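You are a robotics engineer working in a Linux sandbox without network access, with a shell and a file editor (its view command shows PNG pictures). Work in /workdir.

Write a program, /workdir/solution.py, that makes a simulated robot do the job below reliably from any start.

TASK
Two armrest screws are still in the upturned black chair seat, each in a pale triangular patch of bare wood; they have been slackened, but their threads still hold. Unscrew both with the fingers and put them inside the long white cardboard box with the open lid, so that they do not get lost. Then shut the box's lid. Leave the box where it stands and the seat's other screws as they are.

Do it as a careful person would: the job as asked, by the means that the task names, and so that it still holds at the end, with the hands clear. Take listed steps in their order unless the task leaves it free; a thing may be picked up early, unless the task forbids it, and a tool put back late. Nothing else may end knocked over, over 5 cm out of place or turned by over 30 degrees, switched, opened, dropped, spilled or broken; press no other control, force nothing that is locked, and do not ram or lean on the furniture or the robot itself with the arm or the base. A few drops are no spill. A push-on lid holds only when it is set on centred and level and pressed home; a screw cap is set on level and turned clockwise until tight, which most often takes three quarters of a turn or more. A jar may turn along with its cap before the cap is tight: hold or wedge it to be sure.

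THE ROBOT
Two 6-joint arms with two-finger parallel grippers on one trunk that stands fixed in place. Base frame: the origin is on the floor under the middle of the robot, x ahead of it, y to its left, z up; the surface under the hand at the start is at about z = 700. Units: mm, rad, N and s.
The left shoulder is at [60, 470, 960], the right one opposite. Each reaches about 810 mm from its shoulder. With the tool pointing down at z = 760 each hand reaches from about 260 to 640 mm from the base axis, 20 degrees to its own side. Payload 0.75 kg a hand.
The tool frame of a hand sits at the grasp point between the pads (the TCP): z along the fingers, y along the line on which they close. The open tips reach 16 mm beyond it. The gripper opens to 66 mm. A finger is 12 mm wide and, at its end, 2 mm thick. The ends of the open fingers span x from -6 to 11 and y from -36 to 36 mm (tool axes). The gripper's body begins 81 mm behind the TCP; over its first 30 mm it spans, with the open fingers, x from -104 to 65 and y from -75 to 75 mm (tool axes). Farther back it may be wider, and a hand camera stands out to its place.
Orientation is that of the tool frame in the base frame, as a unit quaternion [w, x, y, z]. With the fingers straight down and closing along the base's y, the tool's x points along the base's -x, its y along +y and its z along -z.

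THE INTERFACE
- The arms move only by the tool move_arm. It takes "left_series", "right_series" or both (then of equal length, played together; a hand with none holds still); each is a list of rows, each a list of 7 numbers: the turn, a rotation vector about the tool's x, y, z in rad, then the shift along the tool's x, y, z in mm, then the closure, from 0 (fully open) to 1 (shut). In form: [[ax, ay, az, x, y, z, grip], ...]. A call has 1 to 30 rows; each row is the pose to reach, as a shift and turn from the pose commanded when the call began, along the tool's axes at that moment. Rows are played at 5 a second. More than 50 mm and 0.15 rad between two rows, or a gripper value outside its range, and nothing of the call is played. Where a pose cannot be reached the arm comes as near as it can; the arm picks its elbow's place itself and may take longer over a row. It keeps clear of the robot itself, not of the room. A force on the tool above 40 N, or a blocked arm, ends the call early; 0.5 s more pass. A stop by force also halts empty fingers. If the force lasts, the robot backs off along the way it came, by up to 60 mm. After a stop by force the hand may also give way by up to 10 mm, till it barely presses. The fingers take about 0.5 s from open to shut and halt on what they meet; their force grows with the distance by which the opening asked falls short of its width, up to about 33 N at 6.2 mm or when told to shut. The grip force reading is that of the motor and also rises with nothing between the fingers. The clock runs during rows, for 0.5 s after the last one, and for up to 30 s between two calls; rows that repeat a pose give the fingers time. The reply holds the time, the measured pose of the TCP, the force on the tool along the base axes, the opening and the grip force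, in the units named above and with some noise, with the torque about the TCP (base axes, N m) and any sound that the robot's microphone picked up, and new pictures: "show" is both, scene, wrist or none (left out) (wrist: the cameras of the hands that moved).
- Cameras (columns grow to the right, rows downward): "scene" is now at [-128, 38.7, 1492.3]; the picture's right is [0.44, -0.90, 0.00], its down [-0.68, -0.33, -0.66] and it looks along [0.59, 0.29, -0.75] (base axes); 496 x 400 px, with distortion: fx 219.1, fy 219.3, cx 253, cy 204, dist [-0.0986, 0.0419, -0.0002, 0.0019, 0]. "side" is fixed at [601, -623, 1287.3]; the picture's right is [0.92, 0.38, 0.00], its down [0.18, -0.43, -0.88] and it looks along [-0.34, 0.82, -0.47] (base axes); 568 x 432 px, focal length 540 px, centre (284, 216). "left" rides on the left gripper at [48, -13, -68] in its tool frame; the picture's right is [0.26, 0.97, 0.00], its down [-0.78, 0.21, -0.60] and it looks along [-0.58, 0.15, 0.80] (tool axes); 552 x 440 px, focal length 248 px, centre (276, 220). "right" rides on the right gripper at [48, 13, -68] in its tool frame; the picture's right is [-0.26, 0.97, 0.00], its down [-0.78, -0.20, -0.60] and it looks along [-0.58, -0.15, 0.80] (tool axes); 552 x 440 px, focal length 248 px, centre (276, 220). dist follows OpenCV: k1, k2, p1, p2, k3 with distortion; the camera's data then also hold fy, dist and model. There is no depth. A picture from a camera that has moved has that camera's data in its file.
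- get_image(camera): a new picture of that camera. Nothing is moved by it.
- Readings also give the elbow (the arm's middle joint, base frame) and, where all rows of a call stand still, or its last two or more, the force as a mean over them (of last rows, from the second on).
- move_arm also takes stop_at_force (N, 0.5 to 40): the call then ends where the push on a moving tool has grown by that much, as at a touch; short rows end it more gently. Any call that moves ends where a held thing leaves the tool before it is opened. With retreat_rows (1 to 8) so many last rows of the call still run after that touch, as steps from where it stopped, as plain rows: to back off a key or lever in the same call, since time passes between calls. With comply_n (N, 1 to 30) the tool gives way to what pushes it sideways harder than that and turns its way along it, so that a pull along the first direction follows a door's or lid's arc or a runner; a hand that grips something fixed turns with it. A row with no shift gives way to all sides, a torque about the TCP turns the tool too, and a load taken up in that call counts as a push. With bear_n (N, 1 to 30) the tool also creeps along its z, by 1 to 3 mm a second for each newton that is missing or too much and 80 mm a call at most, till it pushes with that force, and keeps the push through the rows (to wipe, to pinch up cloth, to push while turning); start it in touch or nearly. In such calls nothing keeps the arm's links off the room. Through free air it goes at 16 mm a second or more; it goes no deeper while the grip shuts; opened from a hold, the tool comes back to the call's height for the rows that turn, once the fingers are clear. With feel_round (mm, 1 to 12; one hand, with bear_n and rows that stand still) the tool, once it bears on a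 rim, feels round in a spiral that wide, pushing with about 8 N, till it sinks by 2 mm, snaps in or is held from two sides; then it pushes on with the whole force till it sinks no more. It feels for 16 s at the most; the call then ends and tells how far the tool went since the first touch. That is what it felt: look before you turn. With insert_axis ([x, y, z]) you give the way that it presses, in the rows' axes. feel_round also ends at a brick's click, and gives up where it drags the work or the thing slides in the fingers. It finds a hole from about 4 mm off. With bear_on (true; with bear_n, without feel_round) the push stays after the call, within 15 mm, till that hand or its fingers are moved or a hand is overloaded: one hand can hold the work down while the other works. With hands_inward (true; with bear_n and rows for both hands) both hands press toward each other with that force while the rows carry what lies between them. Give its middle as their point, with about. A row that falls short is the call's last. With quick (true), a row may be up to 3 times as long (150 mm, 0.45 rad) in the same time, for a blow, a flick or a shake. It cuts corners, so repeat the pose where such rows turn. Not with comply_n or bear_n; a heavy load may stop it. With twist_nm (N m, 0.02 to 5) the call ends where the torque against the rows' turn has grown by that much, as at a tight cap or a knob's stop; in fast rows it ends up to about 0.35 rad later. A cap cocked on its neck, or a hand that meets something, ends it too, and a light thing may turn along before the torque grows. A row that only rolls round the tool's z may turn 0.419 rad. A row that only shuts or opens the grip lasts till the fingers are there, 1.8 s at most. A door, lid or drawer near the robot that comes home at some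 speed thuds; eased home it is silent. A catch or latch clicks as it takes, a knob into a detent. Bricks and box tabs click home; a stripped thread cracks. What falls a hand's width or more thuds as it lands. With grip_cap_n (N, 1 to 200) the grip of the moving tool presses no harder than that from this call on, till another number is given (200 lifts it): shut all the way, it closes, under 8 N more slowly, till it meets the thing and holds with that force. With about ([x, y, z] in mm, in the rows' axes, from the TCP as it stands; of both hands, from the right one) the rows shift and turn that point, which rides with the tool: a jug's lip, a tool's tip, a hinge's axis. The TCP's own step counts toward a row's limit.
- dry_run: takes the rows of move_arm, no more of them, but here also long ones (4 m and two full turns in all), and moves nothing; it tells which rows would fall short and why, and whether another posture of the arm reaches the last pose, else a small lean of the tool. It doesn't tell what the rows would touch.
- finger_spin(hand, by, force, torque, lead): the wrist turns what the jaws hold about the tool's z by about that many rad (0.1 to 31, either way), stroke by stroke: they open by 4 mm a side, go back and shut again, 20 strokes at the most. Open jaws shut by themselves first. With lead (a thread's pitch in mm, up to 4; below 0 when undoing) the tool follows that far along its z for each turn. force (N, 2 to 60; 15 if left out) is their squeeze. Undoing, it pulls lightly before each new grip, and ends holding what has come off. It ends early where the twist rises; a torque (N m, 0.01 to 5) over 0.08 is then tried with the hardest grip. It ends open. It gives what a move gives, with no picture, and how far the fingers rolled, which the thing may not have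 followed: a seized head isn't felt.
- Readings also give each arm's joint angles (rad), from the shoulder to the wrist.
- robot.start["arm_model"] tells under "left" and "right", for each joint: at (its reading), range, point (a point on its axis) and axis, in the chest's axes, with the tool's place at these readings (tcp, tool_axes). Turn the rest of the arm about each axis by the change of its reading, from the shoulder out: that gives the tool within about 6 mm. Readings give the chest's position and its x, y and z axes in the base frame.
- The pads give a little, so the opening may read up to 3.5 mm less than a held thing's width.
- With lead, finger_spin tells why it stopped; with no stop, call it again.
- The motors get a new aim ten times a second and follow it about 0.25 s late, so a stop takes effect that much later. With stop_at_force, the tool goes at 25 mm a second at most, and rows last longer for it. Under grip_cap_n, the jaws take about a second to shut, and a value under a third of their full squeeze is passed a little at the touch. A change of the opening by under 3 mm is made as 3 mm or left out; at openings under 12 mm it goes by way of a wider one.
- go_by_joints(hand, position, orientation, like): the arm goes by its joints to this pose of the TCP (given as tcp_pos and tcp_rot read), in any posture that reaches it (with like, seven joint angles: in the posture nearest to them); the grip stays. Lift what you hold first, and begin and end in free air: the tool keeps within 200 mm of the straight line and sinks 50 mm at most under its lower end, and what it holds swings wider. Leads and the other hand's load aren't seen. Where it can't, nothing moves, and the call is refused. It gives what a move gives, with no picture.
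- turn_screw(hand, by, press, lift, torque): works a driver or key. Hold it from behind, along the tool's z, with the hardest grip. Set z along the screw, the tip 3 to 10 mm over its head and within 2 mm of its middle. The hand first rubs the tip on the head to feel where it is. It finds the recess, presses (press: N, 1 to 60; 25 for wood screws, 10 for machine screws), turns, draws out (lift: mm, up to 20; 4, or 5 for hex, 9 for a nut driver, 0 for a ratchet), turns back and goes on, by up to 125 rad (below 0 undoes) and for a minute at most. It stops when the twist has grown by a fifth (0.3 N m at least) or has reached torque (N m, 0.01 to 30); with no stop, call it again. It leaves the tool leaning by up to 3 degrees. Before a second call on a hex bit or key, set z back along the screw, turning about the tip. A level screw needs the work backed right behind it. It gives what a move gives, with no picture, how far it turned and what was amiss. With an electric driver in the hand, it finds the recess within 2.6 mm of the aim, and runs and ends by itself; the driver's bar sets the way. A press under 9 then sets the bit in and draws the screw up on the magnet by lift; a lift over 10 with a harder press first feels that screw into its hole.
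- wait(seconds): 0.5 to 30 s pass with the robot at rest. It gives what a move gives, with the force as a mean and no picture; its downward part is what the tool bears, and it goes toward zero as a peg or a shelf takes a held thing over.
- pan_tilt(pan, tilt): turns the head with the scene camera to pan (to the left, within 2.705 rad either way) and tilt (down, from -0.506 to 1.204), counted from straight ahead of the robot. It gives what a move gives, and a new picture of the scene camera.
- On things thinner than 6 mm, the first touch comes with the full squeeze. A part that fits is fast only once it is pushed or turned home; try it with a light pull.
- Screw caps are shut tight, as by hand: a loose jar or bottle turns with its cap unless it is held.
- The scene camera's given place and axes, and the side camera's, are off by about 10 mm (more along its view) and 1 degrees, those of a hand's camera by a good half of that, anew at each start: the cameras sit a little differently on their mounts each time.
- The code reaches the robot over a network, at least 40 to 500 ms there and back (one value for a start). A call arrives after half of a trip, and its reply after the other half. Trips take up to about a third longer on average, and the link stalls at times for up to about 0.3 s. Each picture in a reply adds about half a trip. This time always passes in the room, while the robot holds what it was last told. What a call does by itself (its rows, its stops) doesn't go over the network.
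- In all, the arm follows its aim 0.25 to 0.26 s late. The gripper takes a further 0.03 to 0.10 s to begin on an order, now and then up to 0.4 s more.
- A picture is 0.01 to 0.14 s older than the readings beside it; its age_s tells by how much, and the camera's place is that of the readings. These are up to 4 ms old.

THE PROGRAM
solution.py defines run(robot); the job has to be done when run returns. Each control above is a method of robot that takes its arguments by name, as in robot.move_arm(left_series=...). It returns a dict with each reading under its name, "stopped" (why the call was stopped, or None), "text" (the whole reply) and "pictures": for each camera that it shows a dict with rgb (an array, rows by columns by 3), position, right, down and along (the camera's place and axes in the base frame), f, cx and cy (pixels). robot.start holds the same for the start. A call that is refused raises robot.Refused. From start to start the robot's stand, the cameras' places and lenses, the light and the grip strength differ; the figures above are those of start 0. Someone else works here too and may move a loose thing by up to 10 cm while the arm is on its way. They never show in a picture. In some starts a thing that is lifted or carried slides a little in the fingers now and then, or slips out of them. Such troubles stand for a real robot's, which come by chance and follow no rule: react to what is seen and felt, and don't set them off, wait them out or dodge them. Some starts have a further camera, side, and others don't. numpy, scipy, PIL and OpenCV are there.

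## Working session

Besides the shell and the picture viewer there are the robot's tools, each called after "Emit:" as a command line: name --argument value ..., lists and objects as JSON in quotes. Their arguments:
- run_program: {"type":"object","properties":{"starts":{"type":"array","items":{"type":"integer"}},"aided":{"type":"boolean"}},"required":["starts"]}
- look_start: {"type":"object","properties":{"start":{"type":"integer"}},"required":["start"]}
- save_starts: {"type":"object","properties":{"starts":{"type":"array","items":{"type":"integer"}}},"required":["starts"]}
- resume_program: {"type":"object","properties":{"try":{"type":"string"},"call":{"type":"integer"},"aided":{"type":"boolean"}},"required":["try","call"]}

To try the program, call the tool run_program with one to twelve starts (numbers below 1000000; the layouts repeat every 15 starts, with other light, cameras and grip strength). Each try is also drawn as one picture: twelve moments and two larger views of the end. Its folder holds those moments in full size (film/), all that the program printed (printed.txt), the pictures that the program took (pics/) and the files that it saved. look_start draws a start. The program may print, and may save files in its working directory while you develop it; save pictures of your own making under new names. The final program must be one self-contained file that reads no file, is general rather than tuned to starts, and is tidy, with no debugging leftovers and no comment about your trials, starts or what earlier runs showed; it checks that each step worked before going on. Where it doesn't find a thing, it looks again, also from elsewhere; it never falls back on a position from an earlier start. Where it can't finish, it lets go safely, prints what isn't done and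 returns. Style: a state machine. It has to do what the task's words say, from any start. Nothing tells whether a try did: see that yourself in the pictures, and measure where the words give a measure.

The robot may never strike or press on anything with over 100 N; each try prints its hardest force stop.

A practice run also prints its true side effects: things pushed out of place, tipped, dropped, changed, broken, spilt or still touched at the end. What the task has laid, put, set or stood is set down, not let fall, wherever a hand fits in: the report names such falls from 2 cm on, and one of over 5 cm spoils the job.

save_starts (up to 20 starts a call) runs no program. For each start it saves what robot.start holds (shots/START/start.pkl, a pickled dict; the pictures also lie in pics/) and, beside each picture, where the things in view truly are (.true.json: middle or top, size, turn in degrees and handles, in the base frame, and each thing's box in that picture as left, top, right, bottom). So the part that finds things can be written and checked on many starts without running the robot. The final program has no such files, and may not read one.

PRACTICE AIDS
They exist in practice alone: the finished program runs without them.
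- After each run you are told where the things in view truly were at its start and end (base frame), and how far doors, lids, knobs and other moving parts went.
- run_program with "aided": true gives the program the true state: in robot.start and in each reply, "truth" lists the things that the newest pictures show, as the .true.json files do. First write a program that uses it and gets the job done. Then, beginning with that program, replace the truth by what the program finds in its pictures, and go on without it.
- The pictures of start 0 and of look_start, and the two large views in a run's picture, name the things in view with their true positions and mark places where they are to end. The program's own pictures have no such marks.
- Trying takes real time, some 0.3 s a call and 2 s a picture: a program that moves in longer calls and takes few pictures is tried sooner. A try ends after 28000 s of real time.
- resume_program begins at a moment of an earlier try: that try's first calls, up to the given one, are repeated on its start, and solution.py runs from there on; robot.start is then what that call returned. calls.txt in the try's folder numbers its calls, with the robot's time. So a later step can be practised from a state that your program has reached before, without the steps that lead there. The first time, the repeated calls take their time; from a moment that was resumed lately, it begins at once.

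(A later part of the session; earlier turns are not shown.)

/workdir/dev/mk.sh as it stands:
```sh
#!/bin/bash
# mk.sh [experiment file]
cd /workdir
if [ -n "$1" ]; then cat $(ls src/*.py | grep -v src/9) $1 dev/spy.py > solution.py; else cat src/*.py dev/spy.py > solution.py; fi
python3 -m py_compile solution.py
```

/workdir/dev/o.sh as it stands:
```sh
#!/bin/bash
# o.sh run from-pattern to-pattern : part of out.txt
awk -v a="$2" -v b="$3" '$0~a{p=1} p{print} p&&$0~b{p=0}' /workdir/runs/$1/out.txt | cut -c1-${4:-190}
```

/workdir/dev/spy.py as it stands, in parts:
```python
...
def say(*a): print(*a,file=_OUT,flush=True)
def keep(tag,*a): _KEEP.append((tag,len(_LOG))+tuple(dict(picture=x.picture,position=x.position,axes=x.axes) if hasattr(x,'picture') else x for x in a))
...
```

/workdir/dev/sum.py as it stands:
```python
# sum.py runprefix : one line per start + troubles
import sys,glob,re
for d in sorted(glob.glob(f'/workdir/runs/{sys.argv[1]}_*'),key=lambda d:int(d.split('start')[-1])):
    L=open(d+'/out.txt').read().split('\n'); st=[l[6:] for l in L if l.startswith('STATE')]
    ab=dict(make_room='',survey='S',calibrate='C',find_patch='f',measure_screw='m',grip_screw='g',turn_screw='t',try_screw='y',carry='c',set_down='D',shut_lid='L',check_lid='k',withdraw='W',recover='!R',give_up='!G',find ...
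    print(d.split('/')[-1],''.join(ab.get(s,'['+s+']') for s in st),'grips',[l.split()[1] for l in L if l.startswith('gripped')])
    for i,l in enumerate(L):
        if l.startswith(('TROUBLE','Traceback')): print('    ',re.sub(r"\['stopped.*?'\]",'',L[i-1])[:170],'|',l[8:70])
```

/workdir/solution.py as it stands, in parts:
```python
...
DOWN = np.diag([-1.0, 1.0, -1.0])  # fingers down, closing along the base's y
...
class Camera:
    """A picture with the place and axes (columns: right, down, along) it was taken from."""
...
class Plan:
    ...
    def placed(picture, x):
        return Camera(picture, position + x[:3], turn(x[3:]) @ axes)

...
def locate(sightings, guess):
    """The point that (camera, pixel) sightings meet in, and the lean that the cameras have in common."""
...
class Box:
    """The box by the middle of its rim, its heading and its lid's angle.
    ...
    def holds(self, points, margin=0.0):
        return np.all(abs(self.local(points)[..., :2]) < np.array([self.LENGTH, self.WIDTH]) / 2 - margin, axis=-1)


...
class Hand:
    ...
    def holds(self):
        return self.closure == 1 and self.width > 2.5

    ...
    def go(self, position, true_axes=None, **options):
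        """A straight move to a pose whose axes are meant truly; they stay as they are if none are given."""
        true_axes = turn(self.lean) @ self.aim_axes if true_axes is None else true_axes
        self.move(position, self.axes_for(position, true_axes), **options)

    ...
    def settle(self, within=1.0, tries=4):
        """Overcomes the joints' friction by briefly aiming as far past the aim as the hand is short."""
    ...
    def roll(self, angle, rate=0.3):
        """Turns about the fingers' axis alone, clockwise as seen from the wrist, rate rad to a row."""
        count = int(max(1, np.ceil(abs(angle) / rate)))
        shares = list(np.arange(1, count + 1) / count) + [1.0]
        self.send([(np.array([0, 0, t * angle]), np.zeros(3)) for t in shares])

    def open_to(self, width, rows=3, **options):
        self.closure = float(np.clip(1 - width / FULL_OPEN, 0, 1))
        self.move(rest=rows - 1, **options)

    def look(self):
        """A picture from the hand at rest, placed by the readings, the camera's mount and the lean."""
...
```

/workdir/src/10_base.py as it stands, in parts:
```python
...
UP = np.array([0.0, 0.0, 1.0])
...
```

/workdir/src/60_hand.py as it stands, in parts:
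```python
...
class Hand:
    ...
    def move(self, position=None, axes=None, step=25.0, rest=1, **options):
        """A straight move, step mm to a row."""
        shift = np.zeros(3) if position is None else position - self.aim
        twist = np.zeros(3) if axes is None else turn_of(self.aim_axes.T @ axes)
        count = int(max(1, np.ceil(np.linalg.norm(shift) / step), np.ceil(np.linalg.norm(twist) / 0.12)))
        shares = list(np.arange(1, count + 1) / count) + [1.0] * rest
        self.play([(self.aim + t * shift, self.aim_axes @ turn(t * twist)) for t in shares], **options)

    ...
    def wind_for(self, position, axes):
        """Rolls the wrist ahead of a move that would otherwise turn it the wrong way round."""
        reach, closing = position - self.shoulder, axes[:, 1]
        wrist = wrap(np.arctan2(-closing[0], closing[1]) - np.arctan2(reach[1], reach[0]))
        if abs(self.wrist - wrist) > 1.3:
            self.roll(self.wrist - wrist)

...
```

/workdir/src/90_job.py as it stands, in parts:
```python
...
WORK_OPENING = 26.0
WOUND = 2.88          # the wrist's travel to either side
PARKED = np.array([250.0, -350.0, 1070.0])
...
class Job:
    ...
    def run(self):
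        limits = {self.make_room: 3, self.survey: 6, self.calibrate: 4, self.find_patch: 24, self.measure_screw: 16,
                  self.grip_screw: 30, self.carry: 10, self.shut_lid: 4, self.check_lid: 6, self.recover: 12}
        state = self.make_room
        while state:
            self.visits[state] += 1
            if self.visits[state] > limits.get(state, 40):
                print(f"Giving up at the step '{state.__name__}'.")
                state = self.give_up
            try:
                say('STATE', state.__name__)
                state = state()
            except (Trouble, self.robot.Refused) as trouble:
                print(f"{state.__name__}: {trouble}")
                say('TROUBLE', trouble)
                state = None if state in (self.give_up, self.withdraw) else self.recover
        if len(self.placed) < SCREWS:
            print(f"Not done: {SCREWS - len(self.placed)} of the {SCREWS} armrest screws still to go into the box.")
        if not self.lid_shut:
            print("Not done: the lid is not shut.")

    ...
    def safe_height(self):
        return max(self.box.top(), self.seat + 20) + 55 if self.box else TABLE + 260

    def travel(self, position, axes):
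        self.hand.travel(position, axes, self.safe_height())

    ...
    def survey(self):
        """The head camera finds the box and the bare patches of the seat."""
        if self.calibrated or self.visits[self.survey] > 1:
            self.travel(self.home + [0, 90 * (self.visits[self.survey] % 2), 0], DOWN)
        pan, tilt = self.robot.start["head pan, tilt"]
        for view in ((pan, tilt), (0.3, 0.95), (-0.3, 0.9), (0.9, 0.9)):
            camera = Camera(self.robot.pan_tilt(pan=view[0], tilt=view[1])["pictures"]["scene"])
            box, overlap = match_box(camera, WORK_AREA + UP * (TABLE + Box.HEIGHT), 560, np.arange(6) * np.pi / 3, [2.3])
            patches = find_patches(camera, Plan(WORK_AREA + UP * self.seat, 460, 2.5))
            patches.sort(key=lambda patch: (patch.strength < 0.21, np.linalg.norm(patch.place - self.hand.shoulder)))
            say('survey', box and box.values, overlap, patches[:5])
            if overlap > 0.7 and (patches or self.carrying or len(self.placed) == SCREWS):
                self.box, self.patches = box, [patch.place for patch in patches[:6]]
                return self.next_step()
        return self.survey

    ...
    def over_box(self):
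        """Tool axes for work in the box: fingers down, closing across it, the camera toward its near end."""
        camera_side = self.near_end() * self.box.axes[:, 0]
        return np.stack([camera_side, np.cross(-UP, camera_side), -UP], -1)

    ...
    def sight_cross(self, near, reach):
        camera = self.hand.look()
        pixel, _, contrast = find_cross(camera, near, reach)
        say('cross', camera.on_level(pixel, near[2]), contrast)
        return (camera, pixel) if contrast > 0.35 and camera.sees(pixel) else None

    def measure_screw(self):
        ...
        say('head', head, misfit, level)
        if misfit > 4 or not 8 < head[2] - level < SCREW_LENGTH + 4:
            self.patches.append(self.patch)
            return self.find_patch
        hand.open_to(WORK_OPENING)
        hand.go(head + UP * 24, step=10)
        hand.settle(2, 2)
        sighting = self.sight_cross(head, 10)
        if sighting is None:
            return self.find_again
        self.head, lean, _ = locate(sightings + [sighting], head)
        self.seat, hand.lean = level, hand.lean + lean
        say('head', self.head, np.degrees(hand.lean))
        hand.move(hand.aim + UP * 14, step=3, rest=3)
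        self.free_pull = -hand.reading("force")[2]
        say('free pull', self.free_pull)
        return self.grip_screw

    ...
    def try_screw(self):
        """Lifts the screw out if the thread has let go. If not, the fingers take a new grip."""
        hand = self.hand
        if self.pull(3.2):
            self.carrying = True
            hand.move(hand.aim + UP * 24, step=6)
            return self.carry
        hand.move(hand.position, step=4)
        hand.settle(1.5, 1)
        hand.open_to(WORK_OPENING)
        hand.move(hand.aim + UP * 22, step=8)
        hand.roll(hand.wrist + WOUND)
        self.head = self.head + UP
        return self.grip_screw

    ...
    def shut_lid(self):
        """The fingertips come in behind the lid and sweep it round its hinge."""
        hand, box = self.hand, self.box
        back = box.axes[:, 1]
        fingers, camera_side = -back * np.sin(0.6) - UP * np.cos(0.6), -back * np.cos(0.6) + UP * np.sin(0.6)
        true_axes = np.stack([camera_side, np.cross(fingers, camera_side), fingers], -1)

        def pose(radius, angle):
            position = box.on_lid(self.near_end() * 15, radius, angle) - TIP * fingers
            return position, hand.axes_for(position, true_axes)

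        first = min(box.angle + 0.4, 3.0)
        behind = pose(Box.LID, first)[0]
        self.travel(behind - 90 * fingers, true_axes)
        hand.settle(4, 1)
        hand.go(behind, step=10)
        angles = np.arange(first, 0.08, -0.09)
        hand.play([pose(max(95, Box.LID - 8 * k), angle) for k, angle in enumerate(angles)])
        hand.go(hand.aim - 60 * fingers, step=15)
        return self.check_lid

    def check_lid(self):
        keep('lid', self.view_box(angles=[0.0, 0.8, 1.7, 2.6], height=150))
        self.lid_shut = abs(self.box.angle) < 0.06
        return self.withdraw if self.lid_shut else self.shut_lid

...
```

```bash
cd /workdir && python3 - <<'E'
s=open('src/90_job.py').read()
s=s.replace("WOUND = 2.88 ","WOUND = 2.65 ")
s=s.replace("560, np.arange(6) * np.pi / 3, [2.3])","560,\n                                     np.arange(-12, 12) * np.pi / 12, [Box.OPEN])")
s=s.replace("self.grip_screw: 30","self.grip_screw: 14").replace("self.find_patch: 24, self.measure_screw: 16","self.find_patch: 16, self.measure_screw: 12")
s=s.replace("angles=[0.0, 0.8, 1.7, 2.6], height=150","angles=[Box.SHUT, Box.OPEN], height=150").replace("abs(self.box.angle) < 0.06","self.box.angle == Box.SHUT")
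s=s.replace("angles = np.arange(first, 0.08, -0.09)","angles = np.arange(first, 0.55, -0.09)")
s=s.replace("""            self.carrying = True
            hand.move(hand.aim + UP * 24, step=6)
""","""            self.carrying = True
            hand.move(hand.aim + UP * 24, step=6)
            hand.wind_for(self.box.middle, self.over_box())
""")
open('src/90_job.py','w').write(s)
E
dev/mk.sh
```

```text
(no output)
```

Emit:
run_program --starts '[3,10,7,11,12,13,14,15,16,17]' --aided true

```text
start 3: the program ran to its end; ended at 224 s after 135 calls; force stops 0; side effects: none; picture: runs/021_start3/film.png
truly, at the start (base frame, mm): chair seat middle [462.0, 246.0, 728.0], turned -90.0 degrees; long white box lid middle [350.0, 29.0, 814.0], turned to 150.0 degrees (shut 0.0, open 150.0); long white box middle [350.0, -80.0, 742.0], turned 0.0 degrees; corner screw middle [300.0, 76.0, 750.0], turned -90.0 degrees; armrest screw middle [287.0, 195.0, 762.0], turned -90.0 degrees; armrest screw middle [287.0, 310.0, 762.0], turned -90.0 degrees; plate screw middle [393.0, 160.0, 750.0], turned -90.0 degrees; plate screw middle [393.0, 365.0, 750.0], turned -90.0 degrees; plate screw middle [535.0, 160.0, 750.0], turned -90.0 degrees; plate screw middle [535.0, 365.0, 750.0], turned -90.0 degrees
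truly, at the end (base frame, mm): chair seat middle [462.0, 246.0, 728.0], turned -90.0 degrees; long white box lid middle [350.0, -85.0, 785.0], turned to -0.0 degrees (shut 0.0, open 150.0); plate screw middle [393.0, 160.0, 750.0], turned -90.0 degrees; plate screw middle [392.0, 365.0, 750.0], turned -90.0 degrees; corner screw middle [300.0, 76.0, 750.0], turned -90.0 degrees; plate screw middle [535.0, 160.0, 750.0], turned -90.0 degrees; plate screw middle [534.0, 365.0, 750.0], turned -90.0 degrees; armrest screw middle [276.0, -84.0, 714.0], turned -72.0 degrees
truly, parts that move: long white box lid turns from 0 (shut) to 150 (open) degrees: 150 at the start, -0 to 150 on the way, -0 at the end; tilt lock lever slides from 0 (shut) to 20 (open) mm: 0 at the start, 0 to 0 on the way, 0 at the end

start 10: the program ran to its end; ended at 234 s after 135 calls; force stops 0; side effects: none; picture: runs/021_start10/film.png
truly, at the start (base frame, mm): chair seat middle [513.0, 296.0, 728.0], turned -90.0 degrees; long white box lid middle [400.0, 79.0, 814.0], turned to 150.0 degrees (shut 0.0, open 150.0); long white box middle [400.0, -30.0, 742.0], turned 0.0 degrees; corner screw middle [350.0, 126.0, 750.0], turned -90.0 degrees; armrest screw middle [337.0, 245.0, 762.0], turned -90.0 degrees; plate screw middle [443.0, 210.0, 750.0], turned -90.0 degrees; armrest screw middle [337.0, 360.0, 762.0], turned -90.0 degrees; plate screw middle [443.0, 415.0, 750.0], turned -90.0 degrees
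truly, at the end (base frame, mm): chair seat middle [512.0, 296.0, 728.0], turned -90.0 degrees; long white box lid middle [400.0, -32.0, 785.0], turned to -0.0 degrees (shut 0.0, open 150.0); plate screw middle [443.0, 210.0, 750.0], turned -90.0 degrees; corner screw middle [350.0, 126.0, 750.0], turned -90.0 degrees; plate screw middle [442.0, 415.0, 750.0], turned -90.0 degrees
truly, parts that move: long white box lid turns from 0 (shut) to 150 (open) degrees: 150 at the start, -0 to 150 on the way, -0 at the end; tilt lock lever slides from 0 (shut) to 20 (open) mm: 0 at the start, 0 to 0 on the way, 0 at the end

start 7: the program ran to its end; ended at 232 s after 126 calls; force stops 0; side effects: none; picture: runs/021_start7/film.png
truly, at the start (base frame, mm): chair seat middle [512.0, 346.0, 728.0], turned -90.0 degrees; long white box lid middle [400.0, 129.0, 814.0], turned to 150.0 degrees (shut 0.0, open 150.0); long white box middle [400.0, 20.0, 742.0], turned 0.0 degrees; plate screw middle [443.0, 465.0, 750.0], turned -90.0 degrees; armrest screw middle [337.0, 410.0, 762.0], turned -90.0 degrees; plate screw middle [443.0, 260.0, 750.0], turned -90.0 degrees; plate screw middle [585.0, 465.0, 750.0], turned -90.0 degrees; plate screw middle [585.0, 260.0, 750.0], turned -90.0 degrees
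truly, at the end (base frame, mm): chair seat middle [512.0, 346.0, 728.0], turned -90.0 degrees; long white box lid middle [400.0, 18.0, 785.0], turned to -0.0 degrees (shut 0.0, open 150.0); plate screw middle [443.0, 465.0, 750.0], turned -90.0 degrees; plate screw middle [442.0, 260.0, 750.0], turned -90.0 degrees; plate screw middle [584.0, 260.0, 750.0], turned -90.0 degrees; corner screw middle [349.0, 176.0, 750.0], turned -90.0 degrees
truly, parts that move: long white box lid turns from 0 (shut) to 150 (open) degrees: 150 at the start, -0 to 150 on the way, -0 at the end; tilt lock lever slides from 0 (shut) to 20 (open) mm: 0 at the start, 0 to 0 on the way, 0 at the end

start 11: the program ran to its end; ended at 354 s after 210 calls; force stops 0; side effects: none; picture: runs/021_start11/film.png
truly, at the start (base frame, mm): chair seat middle [512.0, 296.0, 728.0], turned -90.0 degrees; long white box lid middle [400.0, 79.0, 814.0], turned to 150.0 degrees (shut 0.0, open 150.0); armrest screw middle [337.0, 245.0, 762.0], turned -90.0 degrees; long white box middle [400.0, -30.0, 742.0], turned 0.0 degrees; armrest screw middle [337.0, 360.0, 762.0], turned -90.0 degrees; plate screw middle [443.0, 210.0, 750.0], turned -90.0 degrees; corner screw middle [350.0, 126.0, 750.0], turned -90.0 degrees; plate screw middle [443.0, 415.0, 750.0], turned -90.0 degrees; plate screw middle [585.0, 210.0, 750.0], turned -90.0 degrees; plate screw middle [585.0, 415.0, 750.0], turned -90.0 degrees
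truly, at the end (base frame, mm): chair seat middle [513.0, 296.0, 728.0], turned -90.0 degrees; long white box lid middle [400.0, -32.0, 785.0], turned to -0.0 degrees (shut 0.0, open 150.0); corner screw middle [349.0, 127.0, 750.0], turned -90.0 degrees; plate screw middle [443.0, 415.0, 750.0], turned -90.0 degrees; plate screw middle [584.0, 210.0, 750.0], turned -90.0 degrees; plate screw middle [585.0, 415.0, 750.0], turned -90.0 degrees; long white box middle [400.0, -30.0, 742.0], turned 0.0 degrees; armrest screw middle [343.0, -32.0, 714.0], turned -54.0 degrees; armrest screw middle [307.0, -29.0, 709.0], turned -91.0 degrees
truly, parts that move: long white box lid turns from 0 (shut) to 150 (open) degrees: 150 at the start, -0 to 150 on the way, -0 at the end; tilt lock lever slides from 0 (shut) to 20 (open) mm: 0 at the start, 0 to 0 on the way, 0 at the end

start 12: the program ran to its end; ended at 221 s after 132 calls; force stops 0; side effects: none; picture: runs/021_start12/film.png
truly, at the start (base frame, mm): chair seat middle [512.0, 296.0, 728.0], turned -90.0 degrees; long white box lid middle [400.0, 79.0, 814.0], turned to 150.0 degrees (shut 0.0, open 150.0); long white box middle [400.0, -30.0, 742.0], turned 0.0 degrees; armrest screw middle [337.0, 245.0, 762.0], turned -90.0 degrees; plate screw middle [443.0, 210.0, 750.0], turned -90.0 degrees; corner screw middle [350.0, 126.0, 750.0], turned -90.0 degrees; armrest screw middle [337.0, 360.0, 762.0], turned -90.0 degrees; plate screw middle [585.0, 210.0, 750.0], turned -90.0 degrees; plate screw middle [443.0, 415.0, 750.0], turned -90.0 degrees
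truly, at the end (base frame, mm): chair seat middle [512.0, 296.0, 728.0], turned -90.0 degrees; long white box lid middle [400.0, -32.0, 785.0], turned to -0.0 degrees (shut 0.0, open 150.0); corner screw middle [350.0, 126.0, 750.0], turned -90.0 degrees; plate screw middle [585.0, 210.0, 750.0], turned -90.0 degrees; plate screw middle [442.0, 415.0, 750.0], turned -90.0 degrees; long white box middle [400.0, -30.0, 742.0], turned 0.0 degrees; armrest screw middle [349.0, -30.0, 714.0], turned 107.0 degrees
truly, parts that move: long white box lid turns from 0 (shut) to 150 (open) degrees: 150 at the start, -0 to 150 on the way, -0 at the end; tilt lock lever slides from 0 (shut) to 20 (open) mm: 0 at the start, 0 to 0 on the way, 0 at the end

start 13: the program ran to its end; ended at 259 s after 133 calls; force stops 0; side effects: none; picture: runs/021_start13/film.png
truly, at the start (base frame, mm): chair seat middle [512.0, 296.0, 728.0], turned -90.0 degrees; long white box lid middle [400.0, 79.0, 814.0], turned to 150.0 degrees (shut 0.0, open 150.0); long white box middle [400.0, -30.0, 742.0], turned 0.0 degrees; corner screw middle [350.0, 126.0, 750.0], turned -90.0 degrees; armrest screw middle [337.0, 245.0, 762.0], turned -90.0 degrees; armrest screw middle [337.0, 360.0, 762.0], turned -90.0 degrees; plate screw middle [443.0, 210.0, 750.0], turned -90.0 degrees; plate screw middle [443.0, 415.0, 750.0], turned -90.0 degrees; plate screw middle [585.0, 210.0, 750.0], turned -90.0 degrees
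truly, at the end (base frame, mm): chair seat middle [512.0, 296.0, 728.0], turned -90.0 degrees; long white box lid middle [400.0, -32.0, 785.0], turned to -0.0 degrees (shut 0.0, open 150.0); plate screw middle [442.0, 210.0, 750.0], turned -90.0 degrees; corner screw middle [349.0, 126.0, 750.0], turned -90.0 degrees; plate screw middle [442.0, 415.0, 750.0], turned -90.0 degrees; plate screw middle [584.0, 210.0, 750.0], turned -90.0 degrees; long white box middle [400.0, -30.0, 742.0], turned 0.0 degrees; armrest screw middle [311.0, -27.0, 714.0], turned -68.0 degrees
truly, parts that move: long white box lid turns from 0 (shut) to 150 (open) degrees: 150 at the start, -0 to 150 on the way, -0 at the end; tilt lock lever slides from 0 (shut) to 20 (open) mm: 0 at the start, 0 to 0 on the way, 0 at the end

start 14: the program ran to its end; ended at 307 s after 155 calls; force stops 0; side effects: none; picture: runs/021_start14/film.png
truly, at the start (base frame, mm): chair seat middle [512.0, 296.0, 728.0], turned -90.0 degrees; long white box lid middle [400.0, 79.0, 814.0], turned to 150.0 degrees (shut 0.0, open 150.0); long white box middle [400.0, -30.0, 742.0], turned 0.0 degrees; corner screw middle [350.0, 126.0, 750.0], turned -90.0 degrees; armrest screw middle [337.0, 245.0, 762.0], turned -90.0 degrees; plate screw middle [443.0, 210.0, 750.0], turned -90.0 degrees; armrest screw middle [337.0, 360.0, 762.0], turned -90.0 degrees; plate screw middle [443.0, 415.0, 750.0], turned -90.0 degrees; plate screw middle [585.0, 210.0, 750.0], turned -90.0 degrees
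truly, at the end (base frame, mm): chair seat middle [512.0, 296.0, 728.0], turned -90.0 degrees; long white box lid middle [400.0, -35.0, 785.0], turned to -0.0 degrees (shut 0.0, open 150.0); corner screw middle [349.0, 126.0, 750.0], turned -90.0 degrees; plate screw middle [442.0, 210.0, 750.0], turned -90.0 degrees; armrest screw middle [330.0, -34.0, 714.0], turned -97.0 degrees; long white box middle [400.0, -33.0, 742.0], turned 0.0 degrees; armrest screw middle [357.0, -46.0, 714.0], turned 113.0 degrees; plate screw middle [442.0, 415.0, 750.0], turned -90.0 degrees; plate screw middle [584.0, 210.0, 750.0], turned -90.0 degrees
truly, parts that move: long white box lid turns from 0 (shut) to 150 (open) degrees: 150 at the start, -0 to 150 on the way, -0 at the end; tilt lock lever slides from 0 (shut) to 20 (open) mm: 0 at the start, 0 to 0 on the way, 0 at the end

start 15: the program ran to its end; ended at 252 s after 152 calls; force stops 0; side effects: none; picture: runs/021_start15/film.png
truly, at the start (base frame, mm): chair seat middle [463.0, 246.0, 728.0], turned -90.0 degrees; long white box lid middle [350.0, 29.0, 814.0], turned to 150.0 degrees (shut 0.0, open 150.0); long white box middle [350.0, -80.0, 742.0], turned 0.0 degrees; corner screw middle [300.0, 76.0, 750.0], turned -90.0 degrees; armrest screw middle [287.0, 195.0, 762.0], turned -90.0 degrees; plate screw middle [393.0, 160.0, 750.0], turned -90.0 degrees; armrest screw middle [287.0, 310.0, 762.0], turned -90.0 degrees; plate screw middle [535.0, 160.0, 750.0], turned -90.0 degrees; plate screw middle [393.0, 365.0, 750.0], turned -90.0 degrees
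truly, at the end (base frame, mm): chair seat middle [462.0, 246.0, 728.0], turned -90.0 degrees; long white box lid middle [350.0, -82.0, 785.0], turned to -0.0 degrees (shut 0.0, open 150.0); corner screw middle [299.0, 76.0, 750.0], turned -90.0 degrees; plate screw middle [392.0, 160.0, 750.0], turned -90.0 degrees; armrest screw middle [299.0, -76.0, 714.0], turned 112.0 degrees; long white box middle [350.0, -80.0, 742.0], turned 0.0 degrees; armrest screw middle [274.0, -82.0, 714.0], turned -73.0 degrees; plate screw middle [534.0, 160.0, 750.0], turned -90.0 degrees; plate screw middle [393.0, 365.0, 750.0], turned -90.0 degrees
truly, parts that move: long white box lid turns from 0 (shut) to 150 (open) degrees: 150 at the start, -0 to 150 on the way, -0 at the end; tilt lock lever slides from 0 (shut) to 20 (open) mm: 0 at the start, 0 to 0 on the way, 0 at the end

start 16: the program ran to its end; ended at 230 s after 126 calls; force stops 0; side effects: none; picture: runs/021_start16/film.png
truly, at the start (base frame, mm): chair seat middle [513.0, 346.0, 728.0], turned -90.0 degrees; long white box lid middle [400.0, 129.0, 814.0], turned to 150.0 degrees (shut 0.0, open 150.0); long white box middle [400.0, 20.0, 742.0], turned 0.0 degrees; armrest screw middle [337.0, 410.0, 762.0], turned -90.0 degrees; plate screw middle [443.0, 465.0, 750.0], turned -90.0 degrees; armrest screw middle [337.0, 295.0, 762.0], turned -90.0 degrees; plate screw middle [443.0, 260.0, 750.0], turned -90.0 degrees; plate screw middle [585.0, 465.0, 750.0], turned -90.0 degrees; plate screw middle [585.0, 260.0, 750.0], turned -90.0 degrees
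truly, at the end (base frame, mm): chair seat middle [513.0, 346.0, 728.0], turned -90.0 degrees; long white box lid middle [400.0, 18.0, 785.0], turned to -0.0 degrees (shut 0.0, open 150.0); plate screw middle [443.0, 465.0, 750.0], turned -90.0 degrees; plate screw middle [585.0, 465.0, 750.0], turned -90.0 degrees; plate screw middle [585.0, 260.0, 750.0], turned -90.0 degrees; corner screw middle [350.0, 176.0, 750.0], turned -90.0 degrees; tilt lock lever middle [616.0, 644.0, 721.0], slid to 0.0 (shut 0.0, open 20.0)
truly, parts that move: long white box lid turns from 0 (shut) to 150 (open) degrees: 150 at the start, -0 to 150 on the way, -0 at the end; tilt lock lever slides from 0 (shut) to 20 (open) mm: 0 at the start, 0 to 0 on the way, 0 at the end

start 17: the program ran to its end; ended at 236 s after 129 calls; force stops 0; side effects: none; picture: runs/021_start17/film.png
truly, at the start (base frame, mm): chair seat middle [513.0, 296.0, 728.0], turned -90.0 degrees; long white box lid middle [400.0, 79.0, 814.0], turned to 150.0 degrees (shut 0.0, open 150.0); armrest screw middle [337.0, 245.0, 762.0], turned -90.0 degrees; plate screw middle [443.0, 210.0, 750.0], turned -90.0 degrees; corner screw middle [350.0, 126.0, 750.0], turned -90.0 degrees; armrest screw middle [337.0, 360.0, 762.0], turned -90.0 degrees; plate screw middle [585.0, 210.0, 750.0], turned -90.0 degrees; plate screw middle [443.0, 415.0, 750.0], turned -90.0 degrees; long white box middle [400.0, -30.0, 742.0], turned 0.0 degrees; plate screw middle [585.0, 415.0, 750.0], turned -90.0 degrees
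truly, at the end (base frame, mm): chair seat middle [512.0, 296.0, 728.0], turned -90.0 degrees; long white box lid middle [400.0, -32.0, 785.0], turned to -0.0 degrees (shut 0.0, open 150.0); corner screw middle [349.0, 126.0, 750.0], turned -90.0 degrees; plate screw middle [584.0, 210.0, 750.0], turned -90.0 degrees; plate screw middle [443.0, 415.0, 750.0], turned -90.0 degrees; long white box middle [400.0, -30.0, 742.0], turned 0.0 degrees; armrest screw middle [348.0, -29.0, 714.0], turned 77.0 degrees
truly, parts that move: long white box lid turns from 0 (shut) to 150 (open) degrees: 150 at the start, -0 to 150 on the way, -0 at the end; tilt lock lever slides from 0 (shut) to 20 (open) mm: 0 at the start, 0 to 0 on the way, 0 at the end
```

```bash
cd /workdir; python3 dev/sum.py 021
```

```text
021_start3 SCfmgtycDfmgtycDLkW grips ['11.4', '11.2']
021_start7 SCfmgtycDfmgtycDLkW grips ['12.6', '12.2']
021_start10 SCfmgtycDfmgtycDLkW grips ['12.6', '11.9']
021_start11 SCfmgtycDfmfmfmfmfmfmfmgtycDLkW grips ['12.4', '11.6']
021_start12 SCfmgtycDfmgtycDLkW grips ['12.6', '11.7']
021_start13 SCfmgtycDfmgtycDLkW grips ['12.6', '10.8']
021_start14 SCfmgtycDfmgtycDLkW grips ['12.5', '11.9']
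021_start15 SCfmgtycDfmgtycDLkW grips ['11.5', '11.2']
021_start16 SCfmgtycDfmgtycDLkW grips ['12.5', '12.5']
021_start17 SCfmgtycDfmgtycDLkW grips ['12.6', '11.0']
```

```bash
cd /workdir && grep -v '^  #\|^pull\|^spot' runs/021_start11/out.txt | sed -n '28,75p' | cut -c1-170; grep -n 'look<sight' runs/021_start11/out.txt | sed -n '7,10p' | cut -c1-100; cat > dev/cr.py <<'E'
import sys,glob,re,numpy as np
for d in sorted(glob.glob('/workdir/runs/'+sys.argv[1]+'_*')):
    out=[];st=''
    for l in open(d+'/out.txt'):
        if l.startswith('STATE'): st=l[6]; out.append(st if st in 'mg' else '')
        if l.startswith('cross'): out.append('%.2f'%float(l.split()[-1]))
    print(d[-8:],' '.join(o for o in out if o))
E
python3 dev/cr.py 021
```

```text
patches [array([333.5, 251. , 756.5]), array([337.7, 363.4, 756.5])]
STATE measure_screw
cross [336.6 244.9 772.5] 0.33046483993530273
cross [336.5 245.  772.5] 0.26958370208740234
STATE find_patch
patches [array([338.7, 365.1, 756.5]), array([335.3, 252.5, 756.5])]
STATE measure_screw
cross [331.  359.2 772.5] 0.629880428314209
cross [334.6 365.6 772.5] 0.7425050735473633
cross [341.1 362.5 772.5] 0.6385078430175781
head [336.  360.1 755.4] 0.24825923121142068 755.431693603123
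STATE find_patch
patches [array([333.6, 251.2, 756.5]), array([337.8, 363.5, 756.5])]
STATE measure_screw
cross [336.3 244.9 772.5] 0.33260107040405273
cross [336.4 245.  772.5] 0.2563648223876953
STATE find_patch
patches [array([338.7, 365.5, 756.5]), array([335.4, 252.9, 756.5])]
STATE measure_screw
cross [330.9 359.  772.5] 0.6556315422058105
cross [334.3 365.7 772.5] 0.6721658706665039
cross [340.9 362.6 772.5] 0.6673698425292969
head [335.9 360.  755.4] 0.2746416346066667 755.3902286589961
STATE find_patch
patches [array([333.4, 250.8, 756.5]), array([337.6, 363.1, 756.5])]
STATE measure_screw
cross [336.5 245.  772.5] 0.30285024642944336
cross [336.4 244.8 772.5] 0.28328561782836914
STATE find_patch
patches [array([338.7, 365.5, 756.5]), array([335.3, 252.8, 756.5])]
STATE measure_screw
cross [330.8 359.5 772.5] 0.6514172554016113
cross [334.3 365.5 772.5] 0.6231164932250977
cross [340.7 362.4 772.5] 0.6337027549743652
head [335.7 360.2 756.1] 0.32561607873094545 756.1037703054945
STATE find_patch
patches [array([333.4, 251. , 756.5]), array([337.7, 363.4, 756.5])]
STATE measure_screw
cross [336.6 245.2 772.5] 0.3654155731201172
cross [336.7 245.  772.5] 0.2511148452758789
cross [337.  245.2 772.5] 0.38201236724853516
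head [336.8 245.2 771.9] 0.07031184644614541 756.3871910869628
cross [336.7 245.2 771.9] 0.6016092300415039
head [336.6 245.1 771.9] [-1.2  1.3  0. ]
free pull 8.9
STATE grip_screw
cross [336.9 245.6 771.9] 0.4744710922241211
cross [336.8 245.  771.9] 0.4099397659301758
105:  #71 121s move<look<sight_cross l [332.6, 251.3, 832.7] F[ 1 -2 -3] w33.5 f0 q0.72  
108:  #73 124s move<look<sight_cross l [332.8, 251.3, 832.6] F[ 6 -4  0] w33.5 f0 q-0.96  
122:  #83 139s move<look<sight_cross l [337.3, 364.3, 832.2] F[ 8 -2 -3] w33.5 f0 q0.41  
125:  #85 142s move<look<sight_cross l [336.6, 364.7, 832.1] F[ 6 -3 -3] w33.5 f0 q-1.11  
_start10 m m 0.59 0.55 0.46 0.64 g 0.63 0.69 m 0.42 0.41 0.49 0.58 g 0.56 0.64 0.66
_start11 m m 0.47 0.43 0.34 0.61 g 0.60 0.59 m 0.33 0.27 m 0.63 0.74 0.64 m 0.33 0.26 m 0.66 0.67 0.67 m 0.30 0.28 m 0.65 0.62 0.63 m 0.37 0.25 0.38 0.60 g 0.47 0.41
_start12 m m 0.60 0.64 0.57 0.85 g 0.82 0.99 m 0.46 0.50 0.50 0.66 g 0.59 0.72
_start13 m m 0.96 0.88 0.83 1.04 g 1.14 1.20 m 0.66 0.76 0.61 0.80 g 0.92 0.84
_start14 m m 1.23 1.20 1.20 1.39 g 1.18 1.21 1.32 1.18 m 0.80 0.91 0.85 1.15 g 0.92 0.70 0.88
_start15 m m 0.88 0.74 0.77 0.92 g 0.98 1.01 1.18 m 0.66 0.60 0.71 0.92 g 0.90 1.01 0.95 0.91
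_start16 m m 0.97 1.03 1.03 1.08 g 1.32 1.40 m 0.75 0.88 0.74 1.06 g 1.00 0.84
_start17 m m 0.79 0.70 0.65 0.96 g 0.99 1.04 m 0.60 0.68 0.45 0.57 g 0.60 0.84
1_start3 m m 0.98 0.98 0.86 1.12 g 0.89 1.27 m 0.56 0.76 0.78 0.91 g 0.94 0.93 0.96
1_start7 m m 0.73 0.74 0.65 0.88 g 0.82 0.97 m 0.47 0.47 0.43 0.73 g 0.76 0.79
```

```bash
cd /workdir && python3 - <<'E'
s=open('src/90_job.py').read()
s=s.replace("contrast > 0.35 and","contrast > 0.17 and")
s=s.replace("""        if sighting is None:
            return self.find_again
        self.head, lean, _ = locate(sightings + [sighting], head)
""","""        if sighting is None:
            return self.find_again
        self.head, lean, misfit = locate(sightings + [sighting], head)
        say('misfit', misfit)
        if misfit > 6:
            return self.find_again
""")
open('src/90_job.py','w').write(s)
E
cat > dev/mk2.sh <<'E'
#!/bin/bash
# mk2.sh exp.py : all of src + exp (subclass of Job) + spy
cd /workdir; cat src/*.py $1 dev/spy.py > solution.py; python3 -m py_compile solution.py
E
chmod +x dev/mk2.sh
cat > dev/e13.py <<'E'

class Drop(Job):
    def survey(self):
        self.rng=np.random.default_rng(int(self.robot.start['pictures']['left']['rgb'][::50,::50].sum()))
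        self.ref=self.robot.get_image(camera='scene'); self.gone=[]
        return super().survey()
    def screws(self,r): return [np.array(t['centre']) for t in r['truth'] if t['name']=='armrest screw']
    def carry(self):
        hand=self.hand; hole=self.head.copy()
        p=np.r_[hole[0]+self.rng.uniform(-45,15), self.rng.uniform(self.box.middle[1]+150,hole[1]), self.safe_height()]
        self.travel(p,DOWN); hand.open_to(40); self.carrying=False; self.robot.wait(seconds=2)
        r=self.robot.get_image(camera='left')
        self.travel(self.home,DOWN); hand.open_to(66); r2=self.robot.get_image(camera='scene'); keep('scene',Camera(self.ref['pictures']['scene']),Camera(r2['pictures']['scene']),r2['truth'])
        T=[t for t in r2['truth']+r['truth'] if t['name']=='armrest screw' and (t['tilt']>5 or t['centre'][2]<740) and all(np.linalg.norm(np.array(t['centre'])-g)>5 for g in self.gone)]
        say('DROP',p,T[:1])
        if T:
            c=np.array(T[0]['centre']); self.gone.append(c); hand.open_to(40)
            if not self.box.holds(c):
                self.travel(c+[0,0,150],DOWN); keep('far',hand.look(),T[0])
                if c[1]>self.box.middle[1]+230:
                    hand.go(c+[0,0,70],DOWN); hand.settle(3,1); keep('mid',hand.look(),T[0]); hand.roll(1.5); keep('mid',hand.look(),T[0])
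                    hand.go(c+[0,0,36]); hand.settle(3,1); keep('near',hand.look(),T[0])
        self.placed.append(p); self.ref=r2
        return self.find_patch if len(self.placed)<2 else self.withdraw
def run(robot): Drop(robot).run()
E
dev/mk2.sh dev/e13.py
```

```text
(no output)
```

Emit:
run_program --starts '[0,7,11,13,18,19]' --aided true

```text
start 0: the program ran to its end; ended at 425 s after 264 calls; force stops 0; side effects: arm screw was dropped, not set down; arm screw was dropped, not set down; picture: runs/022_start0/film.png
truly, at the start (base frame, mm): chair seat middle [463.0, 246.0, 728.0], turned -90.0 degrees; long white box lid middle [350.0, 29.0, 814.0], turned to 150.0 degrees (shut 0.0, open 150.0); armrest screw middle [287.0, 195.0, 762.0], turned -90.0 degrees; armrest screw middle [287.0, 310.0, 762.0], turned -90.0 degrees; plate screw middle [393.0, 160.0, 750.0], turned -90.0 degrees; plate screw middle [393.0, 365.0, 750.0], turned -90.0 degrees; long white box middle [350.0, -80.0, 742.0], turned 0.0 degrees; plate screw middle [535.0, 160.0, 750.0], turned -90.0 degrees; plate screw middle [535.0, 365.0, 750.0], turned -90.0 degrees
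truly, at the end (base frame, mm): chair seat middle [462.0, 246.0, 728.0], turned -90.0 degrees; long white box lid middle [350.0, 29.0, 814.0], turned to 150.0 degrees (shut 0.0, open 150.0); armrest screw middle [278.0, 153.0, 766.0], turned 113.0 degrees; plate screw middle [393.0, 365.0, 750.0], turned -90.0 degrees; plate screw middle [534.0, 160.0, 750.0], turned -90.0 degrees; plate screw middle [535.0, 365.0, 750.0], turned -90.0 degrees; armrest screw middle [189.0, 233.0, 705.0], turned -79.0 degrees
truly, parts that move: long white box lid turns from 0 (shut) to 150 (open) degrees: 150 at the start, 150 to 150 on the way, 150 at the end; tilt lock lever slides from 0 (shut) to 20 (open) mm: 0 at the start, 0 to 0 on the way, 0 at the end
carry: the hand fell short of its aim
Giving up at the step 'measure_screw'.
Not done: 1 of the 2 armrest screws still to go into the box.
Not done: the lid is not shut.

start 7: the program ran to its end; ended at 170 s after 97 calls; force stops 0; side effects: none; picture: runs/022_start7/film.png
truly, at the start (base frame, mm): chair seat middle [512.0, 346.0, 728.0], turned -90.0 degrees; long white box lid middle [400.0, 129.0, 814.0], turned to 150.0 degrees (shut 0.0, open 150.0); long white box middle [400.0, 20.0, 742.0], turned 0.0 degrees; plate screw middle [443.0, 465.0, 750.0], turned -90.0 degrees; armrest screw middle [337.0, 410.0, 762.0], turned -90.0 degrees; plate screw middle [443.0, 260.0, 750.0], turned -90.0 degrees; plate screw middle [585.0, 465.0, 750.0], turned -90.0 degrees; plate screw middle [585.0, 260.0, 750.0], turned -90.0 degrees
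truly, at the end (base frame, mm): chair seat middle [512.0, 346.0, 728.0], turned -90.0 degrees; long white box lid middle [400.0, 129.0, 814.0], turned to 150.0 degrees (shut 0.0, open 150.0); plate screw middle [443.0, 465.0, 750.0], turned -90.0 degrees; armrest screw middle [316.0, 403.0, 766.0], turned 67.0 degrees; plate screw middle [584.0, 260.0, 750.0], turned -90.0 degrees
truly, parts that move: long white box lid turns from 0 (shut) to 150 (open) degrees: 150 at the start, 150 to 150 on the way, 150 at the end; tilt lock lever slides from 0 (shut) to 20 (open) mm: 0 at the start, 0 to 0 on the way, 0 at the end
Not done: the lid is not shut.

start 11: the program ran to its end; ended at 183 s after 115 calls; force stops 0; side effects: arm screw was dropped, not set down; arm screw was dropped, not set down; picture: runs/022_start11/film.png
truly, at the start (base frame, mm): chair seat middle [512.0, 296.0, 728.0], turned -90.0 degrees; long white box lid middle [400.0, 79.0, 814.0], turned to 150.0 degrees (shut 0.0, open 150.0); armrest screw middle [337.0, 245.0, 762.0], turned -90.0 degrees; long white box middle [400.0, -30.0, 742.0], turned 0.0 degrees; armrest screw middle [337.0, 360.0, 762.0], turned -90.0 degrees; plate screw middle [443.0, 210.0, 750.0], turned -90.0 degrees; corner screw middle [350.0, 126.0, 750.0], turned -90.0 degrees; plate screw middle [443.0, 415.0, 750.0], turned -90.0 degrees; plate screw middle [585.0, 210.0, 750.0], turned -90.0 degrees; plate screw middle [585.0, 415.0, 750.0], turned -90.0 degrees
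truly, at the end (base frame, mm): chair seat middle [512.0, 296.0, 728.0], turned -90.0 degrees; long white box lid middle [400.0, 79.0, 814.0], turned to 150.0 degrees (shut 0.0, open 150.0); armrest screw middle [325.0, 192.0, 761.0], turned 75.0 degrees; plate screw middle [442.0, 211.0, 750.0], turned -90.0 degrees; corner screw middle [349.0, 127.0, 750.0], turned -90.0 degrees; plate screw middle [584.0, 210.0, 750.0], turned -90.0 degrees; plate screw middle [585.0, 415.0, 750.0], turned -90.0 degrees; long white box middle [400.0, -30.0, 742.0], turned 0.0 degrees
truly, parts that move: long white box lid turns from 0 (shut) to 150 (open) degrees: 150 at the start, 150 to 150 on the way, 150 at the end; tilt lock lever slides from 0 (shut) to 20 (open) mm: 0 at the start, 0 to 0 on the way, 0 at the end
Not done: the lid is not shut.

start 13: the program ran to its end; ended at 200 s after 111 calls; force stops 0; side effects: arm screw was dropped, not set down; arm screw was dropped, not set down; picture: runs/022_start13/film.png
truly, at the start (base frame, mm): chair seat middle [512.0, 296.0, 728.0], turned -90.0 degrees; long white box lid middle [400.0, 79.0, 814.0], turned to 150.0 degrees (shut 0.0, open 150.0); long white box middle [400.0, -30.0, 742.0], turned 0.0 degrees; corner screw middle [350.0, 126.0, 750.0], turned -90.0 degrees; armrest screw middle [337.0, 245.0, 762.0], turned -90.0 degrees; armrest screw middle [337.0, 360.0, 762.0], turned -90.0 degrees; plate screw middle [443.0, 210.0, 750.0], turned -90.0 degrees; plate screw middle [443.0, 415.0, 750.0], turned -90.0 degrees; plate screw middle [585.0, 210.0, 750.0], turned -90.0 degrees
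truly, at the end (base frame, mm): chair seat middle [512.0, 296.0, 728.0], turned -90.0 degrees; long white box lid middle [400.0, 79.0, 814.0], turned to 150.0 degrees (shut 0.0, open 150.0); armrest screw middle [341.0, 155.0, 766.0], turned 113.0 degrees; armrest screw middle [308.0, 143.0, 761.0], turned 163.0 degrees; plate screw middle [442.0, 210.0, 750.0], turned -90.0 degrees; corner screw middle [349.0, 126.0, 750.0], turned -90.0 degrees; plate screw middle [442.0, 415.0, 750.0], turned -90.0 degrees; plate screw middle [584.0, 210.0, 750.0], turned -90.0 degrees; long white box middle [400.0, -30.0, 742.0], turned 0.0 degrees
truly, parts that move: long white box lid turns from 0 (shut) to 150 (open) degrees: 150 at the start, 150 to 150 on the way, 150 at the end; tilt lock lever slides from 0 (shut) to 20 (open) mm: 0 at the start, 0 to 0 on the way, 0 at the end
Not done: the lid is not shut.

start 18: the program ran to its end; ended at 209 s after 138 calls; force stops 0; side effects: none; picture: runs/022_start18/film.png
truly, at the start (base frame, mm): chair seat middle [463.0, 246.0, 728.0], turned -90.0 degrees; long white box lid middle [350.0, 29.0, 814.0], turned to 150.0 degrees (shut 0.0, open 150.0); plate screw middle [393.0, 365.0, 750.0], turned -90.0 degrees; plate screw middle [393.0, 160.0, 750.0], turned -90.0 degrees; long white box middle [350.0, -80.0, 742.0], turned 0.0 degrees; plate screw middle [535.0, 365.0, 750.0], turned -90.0 degrees; plate screw middle [535.0, 160.0, 750.0], turned -90.0 degrees
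truly, at the end (base frame, mm): chair seat middle [462.0, 246.0, 728.0], turned -90.0 degrees; long white box lid middle [350.0, 29.0, 814.0], turned to 150.0 degrees (shut 0.0, open 150.0); plate screw middle [392.0, 160.0, 750.0], turned -90.0 degrees; armrest screw middle [271.0, 181.0, 761.0], turned 116.0 degrees; armrest screw middle [272.0, 100.0, 761.0], turned 77.0 degrees; corner screw middle [299.0, 76.0, 750.0], turned -90.0 degrees; long white box middle [350.0, -80.0, 742.0], turned 0.0 degrees
truly, parts that move: long white box lid turns from 0 (shut) to 150 (open) degrees: 150 at the start, 150 to 150 on the way, 150 at the end; tilt lock lever slides from 0 (shut) to 20 (open) mm: 0 at the start, 0 to 0 on the way, 0 at the end
Not done: the lid is not shut.

start 19: the program ran to its end; ended at 158 s after 103 calls; force stops 0; side effects: none; picture: runs/022_start19/film.png
truly, at the start (base frame, mm): chair seat middle [513.0, 346.0, 728.0], turned -90.0 degrees; long white box lid middle [400.0, 129.0, 814.0], turned to 150.0 degrees (shut 0.0, open 150.0); long white box middle [400.0, 20.0, 742.0], turned 0.0 degrees; armrest screw middle [337.0, 295.0, 762.0], turned -90.0 degrees; armrest screw middle [337.0, 410.0, 762.0], turned -90.0 degrees; plate screw middle [443.0, 260.0, 750.0], turned -90.0 degrees; corner screw middle [350.0, 176.0, 750.0], turned -90.0 degrees; plate screw middle [443.0, 465.0, 750.0], turned -90.0 degrees; plate screw middle [585.0, 260.0, 750.0], turned -90.0 degrees; plate screw middle [585.0, 465.0, 750.0], turned -90.0 degrees
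truly, at the end (base frame, mm): chair seat middle [512.0, 346.0, 728.0], turned -90.0 degrees; long white box lid middle [400.0, 129.0, 814.0], turned to 150.0 degrees (shut 0.0, open 150.0); armrest screw middle [329.0, 331.0, 766.0], turned 49.0 degrees; armrest screw middle [302.0, 207.0, 766.0], turned 90.0 degrees; plate screw middle [442.0, 260.0, 750.0], turned -90.0 degrees; corner screw middle [349.0, 176.0, 750.0], turned -90.0 degrees; plate screw middle [584.0, 260.0, 750.0], turned -90.0 degrees; plate screw middle [585.0, 465.0, 750.0], turned -90.0 degrees
truly, parts that move: long white box lid turns from 0 (shut) to 150 (open) degrees: 150 at the start, 150 to 150 on the way, 150 at the end; tilt lock lever slides from 0 (shut) to 20 (open) mm: 0 at the start, 0 to 0 on the way, 0 at the end
Not done: the lid is not shut.
```

```bash
cd /workdir && python3 dev/sum.py 022; grep -h 'DROP\|misfit' runs/022_*/out.txt | sed "s/'name': 'armrest screw', //; s/'size[^]]*\], //" | cut -c1-150
```

```text
022_start0 SCfmgtyc!Rfmgtycfmfmfmfmfmfmfmfmfmfmf!GW grips ['11.3', '11.1']
       #59 98s move<go<carry l [191.8, 229.5, 828.6] F[ 1 -3  8] w39.9 f0 q1.13   | the hand fell short of its aim
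022_start7 SCfmgtycfmgtycW grips ['12.6', '12.6']
022_start11 SCfmgtycfmgtycW grips ['12.4', '11.4']
022_start13 SCfmgtycfmgtycW grips ['12.6', '11.7']
022_start18 SCfmgtycfmgtycW grips ['11.1', '11.0']
022_start19 SCfmgtycfmgtycW grips ['12.6', '12.6']
misfit 0.416091817711731
DROP [251.7 259.9 895.6] [{'centre': [189.0, 233.0, 705.0], 'yaw': -79.0, 'tilt': 76, 'foot_top_z': [694.0, 716.0]}]
misfit 0.5595960304066807
DROP [282.4 153.3 895.6] []
misfit 0.4643661792897831
DROP [317.7 124.4 898. ] [{'centre': [327.0, -67.0, 709.0], 'yaw': -130.0, 'tilt': 76, 'foot_top_z': [699.0, 720.0]}]
misfit 0.4664862995473982
DROP [337.9 182.5 898. ] [{'centre': [325.0, 192.0, 761.0], 'yaw': 75.0, 'tilt': 76, 'foot_top_z': [750.0, 772.0]}]
misfit 0.2629975232503057
DROP [314.8 131.5 899.2] [{'centre': [308.0, 143.0, 761.0], 'yaw': 163.0, 'tilt': 76, 'foot_top_z': [751.0, 771.0]}]
misfit 0.319393895716928
DROP [341.6 154.8 899.2] []
misfit 0.4781143457786925
DROP [265.3 187.7 899.3] [{'centre': [270.0, 186.0, 761.0], 'yaw': 97.0, 'tilt': 76, 'foot_top_z': [751.0, 771.0]}]
misfit 0.33770651811670405
DROP [288.1  94.7 899.3] [{'centre': [271.0, 181.0, 761.0], 'yaw': 116.0, 'tilt': 79, 'foot_top_z': [750.0, 772.0]}]
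misfit 0.6320932643405968
DROP [331.7 331.3 899.4] []
misfit 0.6492715079780282
DROP [302.6 207.3 899.4] []
misfit 0.534733932402844
DROP [319.5 400.9 900.1] []
misfit 0.29185517622477164
DROP [295.1 179.6 900.1] [{'centre': [298.0, -11.0, 714.0], 'yaw': -53.0, 'tilt': 180, 'foot_top_z': [704.0, 724.0]}]
```

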